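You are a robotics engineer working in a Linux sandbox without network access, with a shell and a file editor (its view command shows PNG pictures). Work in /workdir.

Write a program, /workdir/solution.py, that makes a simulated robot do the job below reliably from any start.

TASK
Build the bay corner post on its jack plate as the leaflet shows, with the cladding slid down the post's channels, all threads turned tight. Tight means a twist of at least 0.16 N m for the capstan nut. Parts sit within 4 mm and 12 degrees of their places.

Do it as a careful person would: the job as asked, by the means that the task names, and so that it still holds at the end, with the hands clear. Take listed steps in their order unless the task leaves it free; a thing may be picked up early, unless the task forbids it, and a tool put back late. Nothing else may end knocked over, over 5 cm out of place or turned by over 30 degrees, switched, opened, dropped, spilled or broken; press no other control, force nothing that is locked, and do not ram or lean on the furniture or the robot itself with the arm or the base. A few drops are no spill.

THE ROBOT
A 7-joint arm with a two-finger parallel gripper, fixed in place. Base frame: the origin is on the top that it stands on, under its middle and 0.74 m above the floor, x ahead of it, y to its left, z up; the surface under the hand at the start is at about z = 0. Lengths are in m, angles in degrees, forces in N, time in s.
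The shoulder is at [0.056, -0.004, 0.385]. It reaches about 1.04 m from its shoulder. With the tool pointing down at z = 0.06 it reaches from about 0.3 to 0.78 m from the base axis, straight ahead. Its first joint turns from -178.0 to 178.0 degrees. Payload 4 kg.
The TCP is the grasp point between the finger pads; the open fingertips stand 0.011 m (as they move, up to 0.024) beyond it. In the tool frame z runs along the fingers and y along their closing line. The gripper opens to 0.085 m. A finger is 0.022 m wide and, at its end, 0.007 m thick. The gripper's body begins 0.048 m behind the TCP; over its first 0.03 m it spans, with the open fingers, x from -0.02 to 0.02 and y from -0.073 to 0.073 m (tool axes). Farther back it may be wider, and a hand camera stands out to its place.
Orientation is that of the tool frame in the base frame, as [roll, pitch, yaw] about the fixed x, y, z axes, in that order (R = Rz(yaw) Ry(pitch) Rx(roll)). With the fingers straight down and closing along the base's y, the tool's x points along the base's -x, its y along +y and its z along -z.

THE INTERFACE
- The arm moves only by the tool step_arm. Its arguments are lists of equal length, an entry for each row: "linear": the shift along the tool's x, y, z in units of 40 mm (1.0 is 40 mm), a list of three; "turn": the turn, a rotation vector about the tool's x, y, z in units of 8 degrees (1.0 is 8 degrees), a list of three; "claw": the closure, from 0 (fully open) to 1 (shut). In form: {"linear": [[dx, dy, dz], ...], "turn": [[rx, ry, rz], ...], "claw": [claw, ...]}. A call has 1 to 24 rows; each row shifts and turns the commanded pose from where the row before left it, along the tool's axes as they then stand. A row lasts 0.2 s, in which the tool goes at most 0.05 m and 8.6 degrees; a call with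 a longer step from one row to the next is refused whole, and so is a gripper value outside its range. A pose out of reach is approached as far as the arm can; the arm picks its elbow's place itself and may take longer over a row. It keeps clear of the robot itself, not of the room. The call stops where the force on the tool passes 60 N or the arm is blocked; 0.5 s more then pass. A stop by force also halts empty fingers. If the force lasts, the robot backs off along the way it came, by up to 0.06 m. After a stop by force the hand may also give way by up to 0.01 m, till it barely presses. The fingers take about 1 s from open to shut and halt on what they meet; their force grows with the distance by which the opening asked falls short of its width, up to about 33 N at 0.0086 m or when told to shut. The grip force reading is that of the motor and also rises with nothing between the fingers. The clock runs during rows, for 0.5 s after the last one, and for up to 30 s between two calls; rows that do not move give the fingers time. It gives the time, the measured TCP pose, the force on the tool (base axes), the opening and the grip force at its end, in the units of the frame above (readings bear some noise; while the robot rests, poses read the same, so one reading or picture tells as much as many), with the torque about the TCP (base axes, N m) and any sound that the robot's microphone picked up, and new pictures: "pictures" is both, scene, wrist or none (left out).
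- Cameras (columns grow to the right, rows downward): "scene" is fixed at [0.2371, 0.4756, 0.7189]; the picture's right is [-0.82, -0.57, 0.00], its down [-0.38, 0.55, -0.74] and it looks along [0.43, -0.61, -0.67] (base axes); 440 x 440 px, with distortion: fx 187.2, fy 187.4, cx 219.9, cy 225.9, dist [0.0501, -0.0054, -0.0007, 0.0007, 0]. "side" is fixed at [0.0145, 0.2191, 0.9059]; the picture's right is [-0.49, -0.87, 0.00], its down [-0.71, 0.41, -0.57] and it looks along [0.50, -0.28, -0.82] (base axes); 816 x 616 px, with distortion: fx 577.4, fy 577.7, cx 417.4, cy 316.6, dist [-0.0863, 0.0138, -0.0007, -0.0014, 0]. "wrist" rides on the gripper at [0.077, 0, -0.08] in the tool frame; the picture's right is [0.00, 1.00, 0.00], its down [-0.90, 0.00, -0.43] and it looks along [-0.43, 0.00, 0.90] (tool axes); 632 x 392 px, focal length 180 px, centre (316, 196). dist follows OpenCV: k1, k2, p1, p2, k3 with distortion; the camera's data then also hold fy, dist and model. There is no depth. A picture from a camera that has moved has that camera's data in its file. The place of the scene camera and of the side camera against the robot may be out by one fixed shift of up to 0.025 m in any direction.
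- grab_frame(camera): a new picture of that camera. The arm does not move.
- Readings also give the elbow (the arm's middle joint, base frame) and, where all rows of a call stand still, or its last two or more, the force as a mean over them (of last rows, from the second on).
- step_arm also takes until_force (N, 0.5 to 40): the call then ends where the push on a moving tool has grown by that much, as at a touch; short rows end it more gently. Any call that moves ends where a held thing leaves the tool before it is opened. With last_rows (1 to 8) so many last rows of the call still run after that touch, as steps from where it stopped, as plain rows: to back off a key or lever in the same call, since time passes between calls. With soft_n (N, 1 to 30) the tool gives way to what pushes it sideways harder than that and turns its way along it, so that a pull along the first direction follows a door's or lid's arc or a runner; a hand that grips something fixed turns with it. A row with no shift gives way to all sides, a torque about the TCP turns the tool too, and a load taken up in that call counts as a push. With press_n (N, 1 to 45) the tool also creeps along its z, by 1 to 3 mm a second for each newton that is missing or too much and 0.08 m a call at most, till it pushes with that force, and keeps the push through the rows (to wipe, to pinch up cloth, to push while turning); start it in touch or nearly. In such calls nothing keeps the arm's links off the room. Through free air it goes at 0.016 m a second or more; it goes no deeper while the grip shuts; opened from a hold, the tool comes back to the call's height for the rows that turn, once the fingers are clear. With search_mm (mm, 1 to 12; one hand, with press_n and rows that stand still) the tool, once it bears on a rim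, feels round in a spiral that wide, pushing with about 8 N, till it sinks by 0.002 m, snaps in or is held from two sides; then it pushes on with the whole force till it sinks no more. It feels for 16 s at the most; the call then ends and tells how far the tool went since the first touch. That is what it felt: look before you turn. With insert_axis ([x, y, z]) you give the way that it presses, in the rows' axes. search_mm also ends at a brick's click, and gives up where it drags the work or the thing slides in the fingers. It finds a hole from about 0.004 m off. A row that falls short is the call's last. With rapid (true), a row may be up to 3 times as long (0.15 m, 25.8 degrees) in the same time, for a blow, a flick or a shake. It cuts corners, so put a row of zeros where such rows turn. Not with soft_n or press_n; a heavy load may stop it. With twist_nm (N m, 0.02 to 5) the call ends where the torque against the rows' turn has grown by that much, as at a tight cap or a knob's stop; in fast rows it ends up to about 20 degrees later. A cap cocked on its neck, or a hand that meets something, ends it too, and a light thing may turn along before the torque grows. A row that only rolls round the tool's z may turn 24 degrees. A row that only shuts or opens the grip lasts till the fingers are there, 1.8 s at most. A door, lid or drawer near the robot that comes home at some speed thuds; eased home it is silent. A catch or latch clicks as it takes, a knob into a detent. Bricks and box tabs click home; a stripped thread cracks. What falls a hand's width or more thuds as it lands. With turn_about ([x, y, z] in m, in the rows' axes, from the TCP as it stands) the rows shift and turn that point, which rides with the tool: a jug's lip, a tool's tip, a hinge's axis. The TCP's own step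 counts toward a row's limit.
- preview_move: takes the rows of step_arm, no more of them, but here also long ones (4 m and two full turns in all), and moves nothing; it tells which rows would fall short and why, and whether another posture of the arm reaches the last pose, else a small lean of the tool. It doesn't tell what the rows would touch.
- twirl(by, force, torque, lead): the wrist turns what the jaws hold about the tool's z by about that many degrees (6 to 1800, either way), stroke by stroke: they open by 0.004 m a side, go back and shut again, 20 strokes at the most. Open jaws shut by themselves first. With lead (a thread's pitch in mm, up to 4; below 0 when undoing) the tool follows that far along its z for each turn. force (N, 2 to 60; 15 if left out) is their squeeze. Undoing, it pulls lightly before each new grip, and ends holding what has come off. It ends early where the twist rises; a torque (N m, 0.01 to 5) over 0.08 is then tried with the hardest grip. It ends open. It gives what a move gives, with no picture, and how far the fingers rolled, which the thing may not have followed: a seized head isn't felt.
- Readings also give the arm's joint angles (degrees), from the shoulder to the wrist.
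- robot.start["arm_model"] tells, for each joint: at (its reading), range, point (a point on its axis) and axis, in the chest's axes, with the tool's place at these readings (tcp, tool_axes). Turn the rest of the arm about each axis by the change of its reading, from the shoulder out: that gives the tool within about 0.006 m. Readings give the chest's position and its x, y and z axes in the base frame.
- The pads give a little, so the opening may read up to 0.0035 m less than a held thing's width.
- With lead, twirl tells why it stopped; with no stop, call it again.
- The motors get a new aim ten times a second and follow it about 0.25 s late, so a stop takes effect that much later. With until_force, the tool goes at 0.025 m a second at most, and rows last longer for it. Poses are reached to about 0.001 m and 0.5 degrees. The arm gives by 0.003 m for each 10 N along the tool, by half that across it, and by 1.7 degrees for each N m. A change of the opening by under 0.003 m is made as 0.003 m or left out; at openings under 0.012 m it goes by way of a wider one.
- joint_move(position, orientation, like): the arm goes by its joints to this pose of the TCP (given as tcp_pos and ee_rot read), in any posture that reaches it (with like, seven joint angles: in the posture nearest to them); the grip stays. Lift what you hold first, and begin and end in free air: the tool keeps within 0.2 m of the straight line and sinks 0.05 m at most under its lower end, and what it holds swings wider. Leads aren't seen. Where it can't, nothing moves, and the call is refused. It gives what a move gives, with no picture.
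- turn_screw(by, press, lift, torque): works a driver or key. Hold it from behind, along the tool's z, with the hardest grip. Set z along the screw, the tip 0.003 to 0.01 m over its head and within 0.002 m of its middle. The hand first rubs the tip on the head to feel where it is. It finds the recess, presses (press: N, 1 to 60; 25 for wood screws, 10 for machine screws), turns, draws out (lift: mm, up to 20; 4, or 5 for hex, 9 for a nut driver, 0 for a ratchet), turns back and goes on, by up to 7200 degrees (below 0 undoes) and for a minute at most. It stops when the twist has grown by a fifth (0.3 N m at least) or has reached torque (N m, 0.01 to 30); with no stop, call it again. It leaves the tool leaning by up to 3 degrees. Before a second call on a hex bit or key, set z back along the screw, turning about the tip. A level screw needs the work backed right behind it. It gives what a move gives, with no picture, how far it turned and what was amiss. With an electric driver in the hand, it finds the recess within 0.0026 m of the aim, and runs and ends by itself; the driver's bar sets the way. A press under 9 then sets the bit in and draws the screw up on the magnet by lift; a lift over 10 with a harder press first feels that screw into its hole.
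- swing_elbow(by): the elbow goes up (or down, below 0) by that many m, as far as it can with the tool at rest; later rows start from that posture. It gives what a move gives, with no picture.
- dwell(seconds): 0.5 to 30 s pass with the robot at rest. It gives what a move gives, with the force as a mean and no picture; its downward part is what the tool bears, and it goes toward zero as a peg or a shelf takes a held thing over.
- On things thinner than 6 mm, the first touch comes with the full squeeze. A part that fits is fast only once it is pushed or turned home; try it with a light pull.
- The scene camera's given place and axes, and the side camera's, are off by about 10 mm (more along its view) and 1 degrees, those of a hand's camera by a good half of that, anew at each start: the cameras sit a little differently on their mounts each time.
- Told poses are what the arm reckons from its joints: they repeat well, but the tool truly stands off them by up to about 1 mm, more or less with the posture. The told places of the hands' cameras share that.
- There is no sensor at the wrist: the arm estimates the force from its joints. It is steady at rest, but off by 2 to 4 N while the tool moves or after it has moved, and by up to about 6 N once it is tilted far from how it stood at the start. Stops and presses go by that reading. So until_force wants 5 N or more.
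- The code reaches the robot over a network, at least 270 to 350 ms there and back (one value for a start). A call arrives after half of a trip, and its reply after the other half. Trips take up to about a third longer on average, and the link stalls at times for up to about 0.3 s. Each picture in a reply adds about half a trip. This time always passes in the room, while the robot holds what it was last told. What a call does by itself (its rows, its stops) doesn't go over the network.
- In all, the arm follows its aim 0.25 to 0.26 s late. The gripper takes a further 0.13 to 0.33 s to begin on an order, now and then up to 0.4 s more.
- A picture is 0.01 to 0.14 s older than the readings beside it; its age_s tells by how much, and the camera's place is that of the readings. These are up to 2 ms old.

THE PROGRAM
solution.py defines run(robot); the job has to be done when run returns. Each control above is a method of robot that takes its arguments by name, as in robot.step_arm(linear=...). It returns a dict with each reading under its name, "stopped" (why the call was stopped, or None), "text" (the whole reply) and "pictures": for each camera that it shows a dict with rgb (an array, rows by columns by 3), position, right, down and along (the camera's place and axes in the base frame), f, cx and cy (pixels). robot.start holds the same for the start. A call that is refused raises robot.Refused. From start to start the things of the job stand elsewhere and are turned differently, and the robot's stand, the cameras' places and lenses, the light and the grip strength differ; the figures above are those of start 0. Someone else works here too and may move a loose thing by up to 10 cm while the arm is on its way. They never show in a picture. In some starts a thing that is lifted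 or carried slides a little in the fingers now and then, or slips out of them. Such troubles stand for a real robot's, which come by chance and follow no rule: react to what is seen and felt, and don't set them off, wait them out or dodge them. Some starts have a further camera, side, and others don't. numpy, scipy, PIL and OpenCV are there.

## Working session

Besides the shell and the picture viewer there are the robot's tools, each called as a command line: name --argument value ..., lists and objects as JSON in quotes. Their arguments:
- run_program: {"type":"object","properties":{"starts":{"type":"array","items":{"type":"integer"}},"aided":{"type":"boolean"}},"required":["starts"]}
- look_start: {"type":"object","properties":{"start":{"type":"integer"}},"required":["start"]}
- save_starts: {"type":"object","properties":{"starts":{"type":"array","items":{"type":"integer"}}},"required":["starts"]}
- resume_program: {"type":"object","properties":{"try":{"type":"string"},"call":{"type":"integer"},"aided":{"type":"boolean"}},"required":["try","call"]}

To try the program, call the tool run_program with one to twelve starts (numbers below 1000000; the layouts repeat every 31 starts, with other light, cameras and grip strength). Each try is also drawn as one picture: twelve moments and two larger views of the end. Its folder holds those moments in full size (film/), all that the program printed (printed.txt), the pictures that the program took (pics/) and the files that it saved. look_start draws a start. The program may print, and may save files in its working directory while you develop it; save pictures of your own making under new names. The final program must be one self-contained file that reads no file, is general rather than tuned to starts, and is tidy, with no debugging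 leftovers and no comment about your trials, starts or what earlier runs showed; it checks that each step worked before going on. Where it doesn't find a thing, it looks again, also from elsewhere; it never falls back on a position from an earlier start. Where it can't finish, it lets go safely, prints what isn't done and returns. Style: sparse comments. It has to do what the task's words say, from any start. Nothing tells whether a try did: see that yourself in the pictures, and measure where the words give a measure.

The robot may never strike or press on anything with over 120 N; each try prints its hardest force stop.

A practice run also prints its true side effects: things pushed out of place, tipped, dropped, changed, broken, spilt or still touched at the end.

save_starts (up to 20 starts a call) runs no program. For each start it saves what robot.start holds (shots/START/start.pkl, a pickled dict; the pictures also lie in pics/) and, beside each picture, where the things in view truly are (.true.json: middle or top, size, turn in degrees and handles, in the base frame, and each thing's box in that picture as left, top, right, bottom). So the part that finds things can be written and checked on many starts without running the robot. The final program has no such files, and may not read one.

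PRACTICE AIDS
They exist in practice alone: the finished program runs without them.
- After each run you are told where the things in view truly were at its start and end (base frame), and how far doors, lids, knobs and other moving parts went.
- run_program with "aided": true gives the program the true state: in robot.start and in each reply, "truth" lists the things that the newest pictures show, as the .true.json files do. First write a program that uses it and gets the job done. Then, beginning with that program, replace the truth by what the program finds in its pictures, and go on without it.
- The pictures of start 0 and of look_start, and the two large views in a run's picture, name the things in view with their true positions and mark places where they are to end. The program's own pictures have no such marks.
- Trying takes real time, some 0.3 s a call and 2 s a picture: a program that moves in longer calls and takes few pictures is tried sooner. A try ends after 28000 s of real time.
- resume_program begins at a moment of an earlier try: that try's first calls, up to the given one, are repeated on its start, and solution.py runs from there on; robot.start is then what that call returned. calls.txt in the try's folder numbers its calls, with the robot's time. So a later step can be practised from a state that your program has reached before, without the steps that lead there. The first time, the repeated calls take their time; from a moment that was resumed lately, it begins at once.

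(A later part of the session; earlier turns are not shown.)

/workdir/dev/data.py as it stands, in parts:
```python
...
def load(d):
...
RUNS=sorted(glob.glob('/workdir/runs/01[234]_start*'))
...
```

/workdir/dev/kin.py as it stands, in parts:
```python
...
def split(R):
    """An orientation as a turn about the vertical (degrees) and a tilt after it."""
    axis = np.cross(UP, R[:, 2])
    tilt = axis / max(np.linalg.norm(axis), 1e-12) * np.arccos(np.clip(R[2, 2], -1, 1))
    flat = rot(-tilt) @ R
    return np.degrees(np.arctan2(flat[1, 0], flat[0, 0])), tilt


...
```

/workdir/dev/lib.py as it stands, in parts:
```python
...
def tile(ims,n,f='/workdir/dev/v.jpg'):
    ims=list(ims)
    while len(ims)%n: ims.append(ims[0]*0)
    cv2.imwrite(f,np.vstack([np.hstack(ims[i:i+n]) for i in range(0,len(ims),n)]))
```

```bash
cd /workdir; cat src/c_arm.py src/d_eye.py
```

```text
# ---------------------------------------------------------------- arm

class Kinematics:
    UPPER, FORE, HAND = 0.4208, 0.3143, 0.3095

    def __init__(self, start):
        model = start["arm_model"]
        chest = frame(start["chest position"], np.array(start["chest axes"]).T)
        self.at, self.range = np.array(model["at"], float), np.array(model["range"], float)
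        self.points = apply(chest, model["point"])
        self.axes = np.array(model["axis"]) @ chest[:3, :3].T
        self.axes /= norm(self.axes)[:, None]
        self.tool = chest @ frame(model["tcp"], rot(rotvec(np.array(model["tool_axes"]).T)))
        self.shoulder = np.r_[self.points[0, :2], self.points[1, 2]]

    def forward(self, q):
        """The tool's pose, and a point on each joint's axis."""
        T, points = np.eye(4), []
        for p, axis, turn in zip(self.points, self.axes, q - self.at):
            points.append(apply(T, p))
            R = rot(axis * turn)
            T = T @ frame(p - R @ p, R)
        return T @ self.tool, np.array(points)

    def solve(self, T, spare=5.0):
        """Joint angles for a tool pose, with the elbow as high as the joints' ranges allow; or None."""
        d = T[:3, 3] - self.HAND * T[:3, 2] - self.shoulder
        a, b, c = self.UPPER, self.FORE, norm(d)
        if not 0.2 < c < a + b - 0.008:
            return None
        lift = np.degrees(np.arccos(d[2] / c) - np.arccos((a * a + c * c - b * b) / (2 * a * c)))
        bend = 180 - np.degrees(np.arccos((a * a + b * b - c * c) / (2 * a * b)))
        for swivel in (0, 8, -8, 16, -16, 24, -24):
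            upper = rot(d / c * swivel) @ rot_z(bearing(d)) @ rot([0, lift, 0])
            wrist = (upper @ rot([0, bend, 0])).T @ T[:3, :3] @ rot_z(180)
            q = np.r_[self.angles(upper, bearing(d)), bend, self.angles(wrist, 0)] * [1, 1, -1, 1, -1, 1, -1]
            if np.all((q > self.range[:, 0] + spare) & (q < self.range[:, 1] - spare)):
                return q
        return None

    @staticmethod
    def angles(R, near):
        """R as turns about z, y and z, the first within a quarter turn of near."""
        first = near + (wrap(bearing(R[:, 2]) - near, 180) if norm(R[:2, 2]) > 0.02 else 0)
        rest = rot_z(-first) @ R
        return first, np.degrees(np.arctan2(rest[0, 2], rest[2, 2])), np.degrees(np.arctan2(rest[1, 0], rest[1, 1]))


class Arm:
    def __init__(self, robot):
        self.robot, self.kin = robot, Kinematics(robot.start)
        self.claw = 0.0
        self.read(robot.start)

    def read(self, reply, aim=None):
        self.reply, self.stopped = reply, reply["stopped"]
        self.pose = frame(reply["tcp_pos"], Rotation.from_euler("xyz", reply["ee_rot"], degrees=True).as_matrix())
        self.joints, self.gap = np.array(reply["joint angles"], float), reply["finger_gap"]
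        self.force = np.array(reply["wrist_force"])
        on_aim = aim is not None and not self.stopped and np.all(np.less(apart(aim, self.pose), (0.003, 1.5)))
        self.aim = aim if on_aim else self.pose

    def follow(self, poses, **options):
        """Runs through the poses; False if the arm was stopped."""
        for i in range(0, len(poses), 24):
            chain = [self.aim] + poses[i:i + 24]
            steps = [inv(a) @ b for a, b in zip(chain, chain[1:])]
            self.read(self.robot.step_arm(linear=[(s[:3, 3] / 0.04).tolist() for s in steps],
                                          turn=[(rotvec(s[:3, :3]) / 8).tolist() for s in steps],
                                          claw=[self.claw] * len(steps), **options), chain[-1])
            if self.stopped:
                return False
        return True

    def line(self, T, step=0.03, **options):
        return self.follow(between(self.aim, T, step), **options)

    def settle(self, T, point=(0, 0, 0), within=0.0004):
        """Trims the aim until this point of the tool truly stands where T puts it."""
        for _ in range(4):
            miss = apply(T, point) - apply(self.pose, point)
            if norm(miss[:2]) < within and abs(miss[2]) < 2 * within and apart(T, self.pose)[1] < 0.5:
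                return
            fix = T @ inv(self.pose) if apart(T, self.pose)[1] > 0.35 else frame(miss)
            self.line(between(self.aim, fix @ self.aim, 0.04)[0])

    def swing(self, T, q):
        angles = Rotation.from_matrix(T[:3, :3]).as_euler("xyz", degrees=True)
        self.read(self.robot.joint_move(position=T[:3, 3].tolist(), orientation=angles.tolist(), like=q.tolist()), T)
        return not self.stopped

    def open_to(self, gap):
        self.claw = float(np.clip(1 - gap / 0.085, 0, 1))
        self.follow([self.aim])


# ---------------------------------------------------------------- camera

NOMINAL_MOUNT = frame([0.0768, 0.0, -0.0805], rot([0, -25.49, 0]) @ rot_z(90))


def sample(image, uv, how=cv2.INTER_LINEAR):
    uv = uv.astype(np.float32)
    return cv2.remap(image, uv[..., 0], uv[..., 1], how)


class View:
    """A wrist picture with the tool's pose and what the hand hides in it."""

    def __init__(self, picture, gap):
        self.rgb = cv2.GaussianBlur(picture["rgb"].astype(np.float32), (0, 0), 0.6)
        self.f, self.centre = picture["f"], np.array([picture["cx"], picture["cy"]]) - 0.5
        self.size = np.array(self.rgb.shape[1::-1])
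        axes = np.array([picture[k] for k in ("right", "down", "along")]).T
        self.tool = frame(picture["position"], rot(rotvec(axes))) @ inv(NOMINAL_MOUNT)
        self.hand = hand_shape(round(gap / MM), False)
        self.gx, self.gy = (cv2.Scharr(self.rgb, -1, dx, 1 - dx, scale=1 / 32) for dx in (1, 0))
        self.grain = max(0.5, np.median(norm(self.gx[:len(self.gx) // 2])))
        xx, yy, xy = ((a * b).sum(2) for a, b in ((self.gx, self.gx), (self.gy, self.gy), (self.gx, self.gy)))
        self.field = np.dstack([xx - yy, 2 * xy]) / (xx + yy + (3 * self.grain + 1.5) ** 2)[..., None]

    def pixels(self, points):
        return self.centre + self.f * points[..., :2] / np.maximum(points[..., 2:], 1e-3)

    def edges(self, uv, normal, reach):
        """Along each normal: the offset of the likeliest edge, its weight and its signed contrast."""
        offsets = np.arange(-reach - 0.5, reach + 0.51, 0.25)
        at = uv[:, None] + normal[:, None] * offsets[:, None]
        slope = (sample(self.gx, at, cv2.INTER_CUBIC) * normal[:, None, :1]
                 + sample(self.gy, at, cv2.INTER_CUBIC) * normal[:, None, 1:])
        g = norm(slope)
        inner = g[:, 2:-2]
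        merit = ((inner >= g[:, 1:-3]) & (inner > g[:, 3:-1])) * np.sqrt(inner) * np.exp(-0.7 * (offsets[2:-2] / reach) ** 2)
        rows, k = np.arange(len(uv)), merit.argmax(1) + 2
        low, top, high = g[rows, k - 2], g[rows, k], g[rows, k + 2]
        offset = offsets[k] + np.clip(0.25 * (high - low) / np.maximum(2 * top - low - high, 1e-6), -0.25, 0.25)
        weight = (merit.max(1) > 0) * top**2 / (top**2 + (4 * self.grain + 2) ** 2)
        contrast = slope[rows, k].sum(1) / (sample(self.rgb, at[rows, k][:, None])[:, 0].sum(1) + 10)
        return offset, weight, np.clip(3 * contrast, -1, 1)


class Sight:
    """The edge points of a shape that one view can see."""

    def __init__(self, view, camera, shape, pose, others=()):
        self.view, self.shape = view, shape
        T = inv(camera) @ pose
        uv = view.pixels(apply(T, shape.points))
        along = view.pixels(apply(T, shape.points + shape.tangents * MM)) - uv
        keep = np.nonzero(np.all((uv > 4) & (uv < view.size - 5), axis=1) & (apply(T, shape.points)[:, 2] > 0.02)
                          & (norm(along) > 0.2 * view.f * MM / norm(apply(T, shape.middle))))[0]
        blockers = [(shape, pose, -0.0001), (view.hand, view.tool, 0.0015)]
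        for blocker, where, grow in blockers + [(t.shape, t.pose, -0.0001) for t in others]:
            if len(keep):
                local = inv(where)
                keep = keep[~blocker.hides(apply(local @ pose, shape.points[keep]), apply(local, camera[:3, 3]), grow)]
        self.points, self.tangents = shape.points[keep], shape.tangents[keep]

    def __len__(self):
        return len(self.points)

    def project(self, T):
        uv = self.view.pixels(apply(T, self.points))
        along = self.view.pixels(apply(T, self.points + self.tangents * MM)) - uv
        return uv, along[:, ::-1] * [-1, 1] / (norm(along)[:, None] + 1e-9)

    def match(self, T, reach):
        uv, self.normal = self.project(T)
        offset, self.weight, self.contrast = self.view.edges(uv, self.normal, reach)
        self.found = uv + self.normal * offset[:, None]

    def misses(self, T, bleed):
        """Pixels from the found edges; bright faces bleed a little over their outline."""
        return ((self.view.pixels(apply(T, self.points)) - self.found) * self.normal).sum(1) - bleed * self.contrast


def adjust(sights, place, sigma, reaches):
    """Robust least squares on edges. place(x) gives the shape's pose in each camera; x has the prior 0 +- sigma."""
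    sigma = np.r_[sigma, 0.15]
    x = np.zeros(len(sigma))

    def misses(x):
        return np.concatenate([s.misses(T, 0.2 + x[-1]) for s, T in zip(sights, place(x))])

    for reach in reaches:
        for s, T in zip(sights, place(x)):
            s.match(T, reach)
        weight = np.concatenate([s.weight for s in sights])
        r = misses(x)
        J = np.array([(misses(x + 0.01 * e) - r) / 0.01 for e in np.eye(len(x))]).T
        dx = np.zeros(len(x))
        for _ in range(5):
            w = weight / (1 + ((r + J @ dx) / (0.3 * reach)) ** 2) ** 2 / 0.5**2
            H = J.T @ (J * w[:, None]) + np.diag(sigma**-2.0)
            dx = -np.linalg.solve(H, J.T @ (w * r) + x / sigma**2)
        x = x + dx
    return x, np.mean(weight * np.exp(-(misses(x) / 0.6) ** 2))


class Eye:
    def __init__(self):
        self.mount = NOMINAL_MOUNT

    def camera(self, view):
        return view.tool @ self.mount

    def sights(self, shape, pose, views, others):
        sights = [Sight(v, self.camera(v), shape, pose, others) for v in views]
        return [s for s in sights if len(s) >= 12]

    def fit(self, shape, pose, views, sigma, others=(), reaches=(3, 2, 1.5, 1.2, 1.2), pivot=None):
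        """The pose that suits the views best, and the share of its edges that were found."""
        sights = self.sights(shape, pose, views, others)
        if not sights:
            return pose, 0.0
        pivot = frame(shape.middle if pivot is None else pivot)
        cameras = [inv(self.camera(s.view)) for s in sights]

        def moved(x):
            return pose @ pivot @ nudge(x) @ inv(pivot)

        x, quality = adjust(sights, lambda x: [c @ moved(x) for c in cameras], sigma, reaches)
        return moved(x), quality

    def search(self, shape, poses, views, span, step, others=(), axes=((1, 0, 0), (0, 1, 0))):
        """Tries each pose on a grid of shifts; gives the best placing and its score."""
        ticks = np.arange(-round(span / step), round(span / step) + 1) * step
        shifts = np.array(list(itertools.product(ticks, ticks))) @ np.array(axes, float)
        best = (poses[0], -1.0)
        for pose in poses:
            total, count = np.zeros(len(shifts)), 0
            for s in self.sights(shape, pose, views, others):
                T = inv(self.camera(s.view))
                every = slice(None, None, 1 + len(s) // 160)
                normal = s.project(T @ pose)[1][every]
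                points = apply(T @ pose, s.points[every]).astype(np.float32)
                field = sample(s.view.field, s.view.pixels(points + (shifts @ T[:3, :3].T).astype(np.float32)[:, None]))
                total += field[..., 0] @ (normal[:, 0] ** 2 - normal[:, 1] ** 2) + field[..., 1] @ (2 * normal.prod(1))
                count += len(normal)
            if count and total.max() / (count + 20) > best[1]:
                best = (shifted(pose, shifts[total.argmax()]), total.max() / (count + 20))
        return best

    def calibrate(self, plate, views, others=()):
        """Finds how the camera sits on the hand, from views of the plate at several headings and heights."""
        seen = []
        for view in views:
            turns = [spun(plate.pose, a) for a in (-4, -2, 0, 2, 4)]
            pose, _ = self.search(plate.shape, turns, [view], 0.024, 0.0015, others)
            pose, quality = self.fit(plate.shape, pose, [view], [5, 5, 8, 1, 1, 3], others, (4, 3, 2, 1.5, 1.2))
            if quality > 0.3:
                seen.append((view, inv(self.camera(view)) @ pose))
        if len(seen) < 4:
            return False

        def place(x):
            pose = plate.pose @ nudge([x[6], x[7], 0, 0, 0, x[8]])
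            return [inv(v.tool @ nudge(x[9 + 6 * i:]) @ NOMINAL_MOUNT @ nudge(x)) @ pose for i, (v, _) in enumerate(seen)]

        def corners(poses):
            return np.concatenate([v.pixels(apply(T, plate.shape.corners[:8])).ravel() for (v, _), T in zip(seen, poses)])

        sigma = np.r_[8, 8, 8, 1, 1, 1, 20, 20, 5, np.tile([0.2, 0.2, 0.3, 0.03, 0.03, 0.03], len(seen))]
        x = np.zeros(len(sigma))
        for _ in range(3):
            r = corners(place(x)) - corners([T for _, T in seen])
            J = np.array([(corners(place(x + 0.01 * e)) - corners(place(x))) / 0.01 for e in np.eye(len(x))]).T
            x -= np.linalg.solve(J.T @ J / 0.3**2 + np.diag(sigma**-2.0), J.T @ r / 0.3**2 + x / sigma**2)
        sights = [Sight(v, v.tool @ NOMINAL_MOUNT @ nudge(x), plate.shape, v.tool @ NOMINAL_MOUNT @ nudge(x) @ T, others)
                  for v, T in seen]
        x[9:] = 0
        dx, quality = adjust(sights, lambda d: place(x + d[:-1]), sigma, (2, 1.5, 1.2, 1.2))
        x += dx[:-1]
        self.mount = NOMINAL_MOUNT @ nudge(x)
        plate.pose = plate.pose @ nudge([x[6], x[7], 0, 0, 0, x[8]])
        self.last = x, dx[-1], quality
        return quality > 0.3
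```

```bash
cd /workdir; cat src/e_mover.py src/g_job.py
```

```text
# ---------------------------------------------------------------- moving among things

class Mover:
    OVERHEAD = 0.14

    def __init__(self, robot):
        self.robot, self.arm, self.eye = robot, Arm(robot), Eye()
        self.kin = self.arm.kin
        self.things = [Thing("stand", frame())]
        self.held, self.grip = None, None

    def others(self, *skip):
        return [t for t in self.things if t is not self.held and t not in skip]

    def bodies(self, T, gap=None):
        hand = hand_shape(round((self.arm.gap if gap is None else gap) / MM))
        return [(hand, T)] + ([(self.held.shape, T @ self.grip)] if self.held else [])

    def lowest(self, T):
        return min(apply(pose, shape.corners)[:, 2].min() for shape, pose in self.bodies(T))

    def room(self, T, gap=None, skip=(), q=None):
        """How far the hand, its load and the forearm stay from everything else."""
        things = self.others(*skip)
        room = min(t.distance(*body) for t in things for body in self.bodies(T, gap))
        if q is not None:
            elbow, wrist = self.kin.forward(q)[1][[3, 5]]
            limb = np.r_[np.linspace(elbow, wrist, 8), np.linspace(wrist, apply(T, [0, 0, -0.22]), 3)]
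            room = min([room] + [t.shape.distance(apply(inv(t.pose), limb)).min() - 0.075 for t in things[1:]])
        return room

    def above(self, T, height):
        """T lifted till its lowest point has this height, and drawn into the arm's reach."""
        T = raised(T, max(0.0, height - self.lowest(T)))
        out = T[:3, 3] - self.kin.HAND * T[:3, 2] - self.kin.shoulder
        inward = polar(1 if norm(out) < 0.45 else -1, bearing(out))
        for shift in np.arange(0, 0.25, 0.02):
            if self.kin.solve(shifted(T, inward * shift)) is not None:
                return shifted(T, inward * shift)
        return None

    def sweep(self, q0, q1):
        return np.linspace(q0, q1, 2 + int(np.max(np.abs(q1 - q0) * [3, 3, 2, 3, 1, 1.5, 0.6]) / 12))

    def travel(self, T):
        """Goes to T over everything that stands on the bench."""
        arm = self.arm
        for height in self.OVERHEAD + np.arange(0.005, 0.3, 0.03):
            A, B = self.above(arm.aim, height), self.above(T, height)
            if A is None or B is None:
                continue
            qa = arm.joints if apart(A, arm.aim)[0] < 0.02 else self.kin.solve(A)
            qb = self.kin.solve(B)
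            path = [(self.kin.forward(q)[0], q) for q in self.sweep(qa, qb)]
            if all(self.lowest(P) > self.OVERHEAD - 0.01 and self.room(P, q=q) > 0.022 for P, q in path):
                break
        else:
            raise Trouble("no free way for the arm")
        if apart(A, arm.aim)[0] > 0.002:
            self.go(A)
        hops = 1 + int(np.max(np.abs(qb - arm.joints)[:4]) / 65)
        for q in np.linspace(arm.joints, qb, hops + 1)[1:-1]:
            arm.swing(self.kin.forward(q)[0], q)
        arm.swing(B, qb)
        if apart(arm.pose, B)[0] > 0.01:
            raise Trouble("the arm did not get there")
        if apart(B, T)[0] > 0.002:
            self.go(T)

    def go(self, T, step=0.03):
        if not self.arm.line(T, step):
            raise Trouble("the arm was stopped: " + self.arm.stopped)

    def picture(self):
        if self.held:
            self.held.pose = self.arm.pose @ self.grip
        return View(self.robot.grab_frame(camera="wrist")["pictures"]["wrist"], self.arm.gap)

    def viewpoint(self, point, heading, lean, distance, aside=0.0):
        """A tool pose from which the point is seen well clear of the fingers."""
        T = hand_pose([0, 0, 0], heading, lean)
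        ray = rot([0, aside, 0]) @ [0, -0.2, 1]
        return shifted(T, point - apply(T @ NOMINAL_MOUNT, ray / norm(ray) * distance))

    def look_at(self, point, headings, distance, aside=0.0):
        """A view of the point, as nearly from above as the arm can manage; None if there is none."""
        for lean, heading in itertools.product((12, 0, 24, -12, 36, -24, 48, -36, 60), headings):
            T = self.viewpoint(point, heading, lean, distance, aside)
            T = raised(T, max(0.0, self.OVERHEAD + 0.005 - self.lowest(T)))
            q = self.kin.solve(T)
            if q is not None and abs(q[2]) < 15 and self.room(T, q=q) > 0.04:
                self.travel(T)
                return self.picture()
        return None


# ---------------------------------------------------------------- the job

class Lost(Trouble):
    """A part is not where it was thought to be."""


ROUND = [(0, 0, heading, None) for heading in range(0, 360, 15)]
# kind: height of the grasp, how far up the pads it lies, lowest fingertip, and (x, y, heading, width) of each grasp
GRASPS = {
    "nut": (9, 6, 3, [(0, 0, h, 44) for h in range(0, 360, 15)]),
    "washer": (4.5, 3, 1.5, [(0, 0, h, 36) for h in range(0, 360, 15)]),
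    "foot": (15, 8, 7, [(0, 0, h, 33) for h in range(0, 360, 90)]),
    "head": (32, 7, 25, [(0, 0, h, 33.6) for h in range(0, 360, 15)]),
    "post": (95, 16, 0, [(0, 0, h, 54) for h in range(0, 360, 90)]),
    "cover": (97, 14, 0, [(27.5, 5.25, 180, 64.5), (5.25, 27.5, 270, 64.5)]),
    "adaptor": (97, 14, 0, [(40, 0, 180, 54)]),
}
# kind: height where it meets what it goes onto, and where it comes to rest
HEIGHTS = {"nut": (59, 26), "washer": (59, 32), "foot": (59, 40), "post": (70, 45), "cover": (155, 45),
           "adaptor": (155, 45), "head": (155, 137)}


def grasp_pose(kind, x, y, heading, width, lean):
    """The tool's pose in the frame of an upright part."""
    height, depth, floor, _ = GRASPS[kind]
    reach = finger_reach(width * MM)
    T = hand_pose([0, 0, 0], heading, lean)
    corner = -0.009 * np.clip(lean / 45, -1, 1) if floor else 0
    T = shifted(T, np.array([x, y, height]) * MM - apply(T, [corner, 0, reach - depth * MM]))
    tips = apply(T, [[-0.011, 0, reach], [0.011, 0, reach]])
    return raised(T, max(0, floor * MM - tips[:, 2].min()))


class Job(Mover):
    def seats(self, part):
        turns = {"cover": [180], "adaptor": [t for t in (0, 90) if t not in self.taken]}.get(part.kind, range(0, 360, 90))
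        if part.kind in ("nut", "washer"):
            turns = range(0, 360, 30)
        return [raised(spun(self.axis(part), turn), HEIGHTS[part.kind][1] * MM) for turn in turns]

    def base(self, part):
        kind = {"nut": "plate", "washer": "plate", "foot": "plate", "post": "foot"}.get(part.kind, "post")
        return next(t for t in self.things if t.kind == kind)

    def axis(self, part):
        """The frame of the post's axis at bench height, turned about like the bench."""
        base = self.base(part).pose
        yaw = bearing(self.plate.pose[:3, 0])
        return frame([*base[:2, 3], self.plate.pose[2, 3]], rot_z(yaw + wrap(bearing(base[:3, 0]) - yaw, 90)))

    def strain(self, T):
        """How awkward a pose is for the arm; infinite out of reach."""
        q = self.kin.solve(T)
        if q is None or self.above(T, self.OVERHEAD) is None:
            return np.inf
        return abs(q[6]) / 180 + abs(q[2]) / 20 + max(0, 35 - q[3]) / 10

    def way_in(self, T, gap, skip=()):
        """The least room on the way straight down to T."""
        rise = max(0.0, self.OVERHEAD - self.lowest(T))
        return min(self.room(raised(T, h), gap, skip, self.kin.solve(T) if h == 0 else None) for h in np.arange(0, rise + 0.02, 0.02))

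    def plan(self, part):
        options = []
        for spot in GRASPS[part.kind][3]:
            for lean in (0, 10, -10, 20, -20, 30, -30, 40, -40):
                grasp = grasp_pose(part.kind, *spot, lean)
                cost = abs(lean) / 8 + self.strain(part.pose @ grasp)
                if np.isfinite(cost):
                    options.append((cost, grasp, spot[3] * MM))
        best = None
        for cost, grasp, width in sorted(options, key=lambda o: o[0]):
            if best and cost > best[0]:
                break
            room = self.way_in(part.pose @ grasp, width + 0.016, [part])
            if room < 0.004:
                continue
            seat = min(self.seats(part), key=lambda s: self.strain(s @ grasp))
            cost += self.strain(seat @ grasp) + max(0, 0.015 - room) * 300
            if np.isfinite(cost) and (not best or cost < best[0]):
                best = (cost, grasp, width, seat)
        if not best:
            raise Trouble(f"no way to take the {part.kind}")
        return best[1:]

    def refine(self, part, view, span=0.006):
        """Updates a standing part's place from one view; False if it isn't there."""
        turns = [spun(part.pose, a) for a in ((0, -4, 4) if PERIOD[part.kind] else (0,))]
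        pose, score = self.eye.search(part.shape, turns, [view], span, 0.001, self.others(part))
        pose, quality = self.eye.fit(part.shape, pose, [view], [3, 3, 0.3, 0.05, 0.05, 3], self.others(part))
        print("   refine", part.kind, ps(inv(part.pose) @ pose), "%.2f %.2f" % (score, quality))
        if quality > 0.35:
            part.pose = pose
        return quality > 0.35

    def pick(self, part, grasp, width):
        arm = self.arm
        arm.open_to(width + 0.016)
        T = part.pose @ grasp
        self.travel(raised(T, max(self.OVERHEAD, part.corners[:, 2].max() + 0.03) - self.lowest(T)))
        if not self.refine(part, self.picture(), 0.012):
            raise Lost(f"the {part.kind} has moved")
        T = part.pose @ grasp
        self.go(raised(T, part.corners[:, 2].max() + 0.012 - self.lowest(T)))
        self.go(T, 0.01)
        if not self.refine(part, self.picture()):
            raise Lost(f"the {part.kind} has moved")
        arm.settle(part.pose @ grasp)
        arm.open_to(0)
        show(arm, "closed")
        if abs(arm.gap + 0.001 - width) > 0.004:
            raise Lost(f"the {part.kind} is not between the fingers")
        self.held, self.grip = part, inv(arm.pose) @ part.pose
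        self.width = width

    def check_grip(self, view):
        part = self.held
        pose, score = self.eye.search(part.shape, [part.pose], [view], 0.003, 0.001, self.others())
        pose, quality = self.eye.fit(part.shape, pose, [view], [2, 2, 1.5, 1.5, 1.5, 1.5], self.others(), pivot=inv(self.grip)[:3, 3])
        print("   grip", part.kind, ps(inv(part.pose) @ pose), "%.2f %.2f" % (score, quality))
        part.pose, self.grip = pose, inv(self.arm.pose) @ pose

    def insert(self, part, seat):
        arm, base = self.arm, self.base(part)
        mouth, rest = np.array(HEIGHTS[part.kind]) * MM
        on_axis = inv(self.axis(part)) @ seat
        outward = {"cover": [1, 1, 0], "adaptor": [1, 0, 0]}.get(part.kind, [0, 0, 0])

        def aim(height):
            return raised(self.axis(part) @ on_axis @ frame(np.multiply(outward, 0.0006)), height - rest) @ inv(self.grip)

        self.travel(aim(mouth + 0.02))
        for height in (0.008, 0.004):
            view = self.picture()
            self.check_grip(view)
            pose, quality = self.eye.fit(base.shape, base.pose, [view], [1.5, 1.5, 0.3, 0.05, 0.05, 1.5], self.others(base) + [part])
            print("   base", base.kind, ps(inv(base.pose) @ pose), "%.2f" % quality)
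            base.pose = pose
            self.go(aim(mouth + height))
            arm.settle(aim(mouth + height), self.grip[:3, 3])
        arm.line(raised(arm.aim, rest - 0.003 - (arm.aim @ self.grip)[2, 3]), 0.005, until_force=8)
        show(arm, "down")
        print("   z", ps(inv(self.plate.pose) @ arm.pose @ self.grip))
        self.check_grip(self.picture())
        if part.pose[2, 3] > rest + 0.004:
            raise Trouble("stuck")

    def release(self):
        arm, part = self.arm, self.held
        arm.open_to(self.width + 0.01)
        self.held = None

    def screw(self, nut):
        arm = self.arm
        for _ in range(6):
            arm.read(self.robot.twirl(by=720, force=20, torque=0.3, lead=2.0))
            show(arm, "twirl")
            self.picture()
            if "twist" in arm.reply["text"]:
                break
        nut.pose = raised(self.plate.pose, 0.014)

    def install(self, part):
        for _ in range(4):
            try:
                grasp, width, seat = self.plan(part)
                self.pick(part, grasp, width)
                self.insert(part, seat)
                break
            except Trouble as trouble:
                print(trouble)
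                if "left the tool" not in str(trouble) and not isinstance(trouble, Lost):
                    raise
                self.held = None
                self.arm.open_to(0.085)
                self.go(self.above(self.arm.aim, 0.2))
                self.find(part)
        else:
            raise Trouble("gave up")
        self.release()
        if part.kind == "nut":
            self.screw(part)
        if part.kind == "adaptor":
            self.taken.append(round(wrap(bearing(part.pose[:3, 0]) - bearing(self.plate.pose[:3, 0])) / 90) * 90)
        self.go(raised(self.arm.aim, 0.05))
        view = self.picture()
        pose, quality = self.eye.fit(part.shape, part.pose, [view], [2, 2, 2, 0.5, 0.5, 2], self.others(part))
        print("placed", part.kind, ps(inv(self.plate.pose) @ pose), "%.2f" % quality)
        part.pose = pose
```

```bash
cd /workdir; cat dev/build.sh dev/dbg.py dev/lib.py dev/replay.py dev/data.py dev/x2.py dev/x3.py
```

```text
#!/bin/bash
# usage: build.sh extra files...
cd /workdir; cat src/[a-z]_*.py > solution.py; for f in "$@"; do cat dev/$f >> solution.py; done; python3 -c "import ast;ast.parse(open('/workdir/solution.py').read())"
import pickle, time
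np.set_printoptions(precision=2,suppress=True,linewidth=220)
class Spy:
    def __init__(s,r): s.r=r; s.start=r.start; s.Refused=r.Refused; s.log=[('start',{},r.start)]; s.n=0
    def __getattr__(s,k):
        def f(**kw):
            s.n+=1
            try: o=getattr(s.r,k)(**kw)
            except s.Refused as e: s.log.append((k,kw,str(e))); print('REFUSED',k,kw,e); raise
            s.log.append((k,kw,o))
            return o
        return f
    def save(s): pickle.dump(s.log,open('log.pkl','wb'))
def show(a,tag=''):
    o=a.reply
    extra=[l for l in o['text'].split('\n') if l.split(':')[0] not in ('time','tcp_pos','ee_rot','wrist_force','wrist_torque','finger_gap','grasp_force','joint angles','elbow',"joints allow a turn about the tool's z of",'chest position','chest axes')]
    print('#%d'%a.robot.n,tag,'t',o['time'],'p',np.array(o['tcp_pos'])*1000,'F',o['wrist_force'],'T',o['wrist_torque'],'gap',o['finger_gap'],o['grasp_force'],'q3,7',o['joint angles'][2],o['joint angles'][6],extra or '')
def ps(T): return '%s tilt %s yaw %.2f'%(T[:3,3]*1000,np.degrees(T[:2,2]),bearing(T[:3,0]))
NAMES={'jack plate':'plate','capstan nut':'nut','thrust washer':'washer','post foot':'foot','corner post':'post','corner cover':'cover','frame adaptor':'adaptor','post head':'head','leaflet':'leaflet'}
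def true_things(truth):
    out=[]
    for t in truth:
        k=NAMES.get(t['name'])
        if k is None: continue
        m=SHAPES[k].middle
        out.append(Thing(k,frame([*t['centre'][:2],t['foot_top_z'][0]],rot_z(t['yaw']))@frame([-m[0],-m[1],0])))
    return out

def quiet():
    import sys
    sys.stdout=open('dbg.txt','w',buffering=1)
import glob,sys
for f in sorted(glob.glob('/workdir/src/[a-z]_*.py'))+['/workdir/dev/dbg.py']:
    exec(compile(open(f).read(),f,'exec'))
def overlay(eye,things,v,k=4,r=85,gamma=.7,c=None):
    uvs=[]
    for t in things:
        s=Sight(v,eye.camera(v),t.shape,t.pose,[o for o in things if o is not t]); uvs.append(v.pixels(apply(inv(eye.camera(v))@t.pose,s.points)))
    if c is None: c=(uvs[0].max(0)+uvs[0].min(0))/2 if len(uvs[0]) else np.array([316,196])
    c=np.clip(np.array(c).astype(int),r,[632-r,392-r])
    im=(255*(v.rgb[c[1]-r:c[1]+r,c[0]-r:c[0]+r,::-1]/255)**gamma).astype(np.uint8)
    im=cv2.resize(im,None,fx=k,fy=k,interpolation=cv2.INTER_CUBIC).copy()
    for uv,col in zip(uvs,[(0,255,0),(255,0,255),(255,255,0),(0,128,255)]*5):
        for p in (uv-c+r+.5)*k-.5: cv2.circle(im,tuple(np.round(p).astype(int).tolist()),1,col,-1)
    return im
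def tile(ims,n,f='/workdir/dev/v.jpg'):
    ims=list(ims)
    while len(ims)%n: ims.append(ims[0]*0)
    cv2.imwrite(f,np.vstack([np.hstack(ims[i:i+n]) for i in range(0,len(ims),n)]))
import pickle,sys,io,contextlib,os
class Halt(BaseException): pass
class Replay:
    class Refused(Exception): pass
    def __init__(s,log,stop): s.log=log; s.start=log[0][2]; s.i=0; s.stop=stop
    def __getattr__(s,k):
        def f(**kw):
            s.i+=1
            if s.i>s.stop or s.i>=len(s.log): raise Halt
            name,_,o=s.log[s.i]
            if name!=k: print('DIVERGED at',s.i,name,k,file=sys.stderr); raise Halt
            if isinstance(o,str): raise s.Refused(o)
            return o
        return f
def replay(run,stop=10**9,src=None,quiet=True):
    "runs the try's own program against its log; gives the namespace, the job and the log"
    d='/workdir/runs/'+run
    log=pickle.load(open(d+'/log.pkl','rb'))
    ns={}; exec(compile(open(src or d+'/solution.py').read(),'sol','exec'),ns)
    ns['Spy'].save=lambda s:None
    jobs=[]; init=ns['Job'].__init__
    def hook(s,*a): jobs.append(s); init(s,*a)
    ns['Job'].__init__=hook
    with contextlib.redirect_stdout(io.StringIO() if quiet else sys.stdout):
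        try: ns['run'](Replay(log,stop))
        except Halt: pass
        except Exception as e:
            import traceback; traceback.print_exc()
    return ns,jobs[0],log
from lib import *
import os
def load(d):
    "views of a survey run with calibrated eye and true things"
    L=pickle.load(open(d+'/log.pkl','rb')); V=[]; gap=.085; th=[]; first=None
    for i,(k,kw,o) in enumerate(L):
        if isinstance(o,str): continue
        gap=o.get('finger_gap',gap)
        if k=='grab_frame': V.append((o['pictures']['wrist'],gap,o['truth']))
        if len(V)<=13:
            for t in true_things(o.get('truth',[])):
                if not any(x.kind==t.kind and norm(x.middle-t.middle)<.12*(t.kind!='adaptor')+.02 for x in th): th.append(t)
    return L,V,th
RUNS=sorted(glob.glob('/workdir/runs/01[234]_start*'))
def calib(d,V,th):
    f=d+'/mount.pkl'; e=Eye(); plate=[t for t in th if t.kind=='plate'][0]
    if os.path.exists(f): e.mount,plate.pose=pickle.load(open(f,'rb'))
    else:
        ok=e.calibrate(plate,[View(*v[:2]) for v in V[3:8]]); print(d[-8:],ok,e.last[0][:9],e.last[1:]); pickle.dump((e.mount,plate.pose),open(f,'wb'))
    return e
def run(robot):
    robot=Spy(robot)
    try: go(robot)
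    finally: robot.save()
def find(m,part):
    tr=m.robot.grab_frame(camera='scene')['truth']; print(tr)
    if any(t['tilt']>10 and NAMES.get(t['name'])==part.kind for t in tr): raise SystemExit
    th=[t for t in true_things(tr) if t.kind==part.kind]
    part.pose=min(th,key=lambda t:norm(t.middle-part.middle)).pose; print('found',ps(part.pose))
Job.find=find
def go(robot):
    m=Job(robot); a=m.arm; m.taken=[]
    th=true_things(robot.start['truth']); m.things+=th; T={t.kind:t for t in th}
    plate=m.plate=T['plate']; c=plate.pose[:3,3]; az=bearing(c)
    if 'leaflet' not in T: m.things.append(Thing('leaflet',plate.pose@frame([0,.225,0])))
    views=[]
    for h,lean,d,aside in ((-150,0,.27,25),(-70,0,.27,-25),(0,-20,.26,0),(70,0,.27,25),(150,0,.27,-25)):
        P=m.viewpoint(c,az+h,lean,d,aside)
        m.travel(P)
        views.append(m.picture())
    print(m.eye.calibrate(plate,views,m.others(plate)),m.eye.last[0][:9],m.eye.last[1:])
    for k in ('nut','washer','foot','post','cover','adaptor','head'):
        for t in th:
            if t.kind==k: m.install(t)
def run(robot):
    robot=Spy(robot); quiet()
    try: go(robot)
    finally: robot.save()
def go(robot):
    m=Job(robot); a=m.arm; m.taken=[]
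    a.open_to(.085)
    m.go(m.above(a.aim,.36))
    m.OVERHEAD=.34
    c=np.array([.42,.12,0]); az=bearing(c)
    for p,h in ((c,az-90),(c,az),(c+polar(.3,az),az)):
        T=m.viewpoint(p,h,12 if p is c else 40,.52 if p is c else .58); m.travel(T); m.picture(); show(a)
    m.OVERHEAD=.14
    th=[]
    for k,kw,o in robot.log:
        for t in true_things(o.get('truth',[])):
            if not any(x.kind==t.kind and norm(x.middle-t.middle)<.02 for x in th): th.append(t)
    T={t.kind:t for t in th}; m.things+=[T['plate'],T.get('leaflet') or Thing('leaflet',T['plate'].pose@frame([0,.225,0]))]
    plate=T['plate']; c=plate.pose[:3,3]; az=bearing(c)
    V=[]
    for h,aside in ((-140,25),(-70,-25),(0,0),(70,25),(140,-25)):
        V.append(m.look_at(c,[az+h,az+h+20,az+h-20],.26,aside))
    yaw=bearing(plate.pose[:3,0])
    for x in (-.38,-.19,0,.19,.38):
        p=apply(plate.pose,[x,.02,0])
        print('raster',x,m.look_at(p,[bearing(p)+wrap(yaw-bearing(p),180)],.42) is not None, a.reply['ee_rot'],a.reply['time'])
    m.plate=plate; m.eye.calibrate(plate,[v for v in V if v])
    parts=[t for t in th if t.kind in GRASPS]; m.things+=parts
    m.seats=lambda p:[spun(frame([.5,0,.05]),t) for t in range(0,360,90)]
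    for p in sorted(parts,key=lambda t:-t.middle[2]):
        try:
            g,w,_=m.plan(p); m.pick(p,g,w); ok=a.line(raised(a.aim,.11),.03); print('DROP',p.kind,'slipped' if not ok else 'opened',robot.n)
        except Trouble as e: print(e)
        m.held=None; a.open_to(.085); a.line(m.above(a.aim,.2)); 
        robot.grab_frame(camera='wrist')
        m.things.remove(p)
    print('RASTER',robot.n)
    for x in (-.38,-.19,0,.19,.38):
        p=apply(plate.pose,[x,.02,0])
        m.look_at(p,[bearing(p)+wrap(yaw-bearing(p),180)],.36)
```

View /workdir/start0/pics/000_side.png

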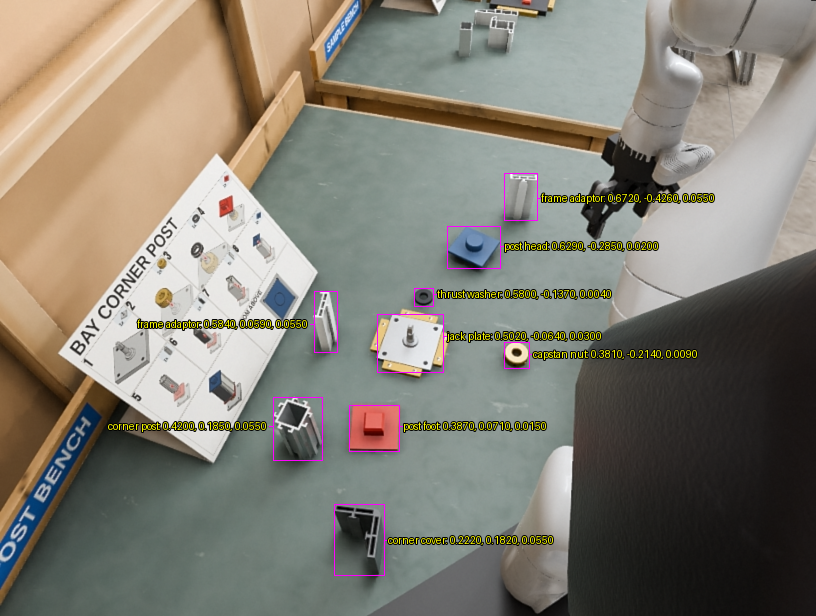

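```bash
cd /workdir/dev; cat > t15.py <<'E'
from data import *
d=RUNS[int(sys.argv[1])]
L,V,th=load(d)
ims=[cv2.cvtColor(v[0]['rgb'],cv2.COLOR_RGB2BGR) for v in V]
tile([ims[i] for i in map(int,sys.argv[2].split(','))],3)
print(d,len(V))
E
python3 t15.py 0 0,1,2,3,5,7,8,10,12; ls ../runs | tr '\n' ' '
```

```text
/workdir/runs/012_start0 13
002_start1 004_start3 005_start3 006_start3 007_start16 008_start16 009_start16 010_start24 010_start25 011_start25 012_start0 012_start1 012_start10 012_start11 012_start2 012_start3 012_start4 012_start5 012_start6 012_start7 012_start8 012_start9 013_start12 013_start13 013_start14 013_start15 013_start17 013_start18 013_start19 013_start20 013_start21 013_start22 013_start28 013_start29 
```

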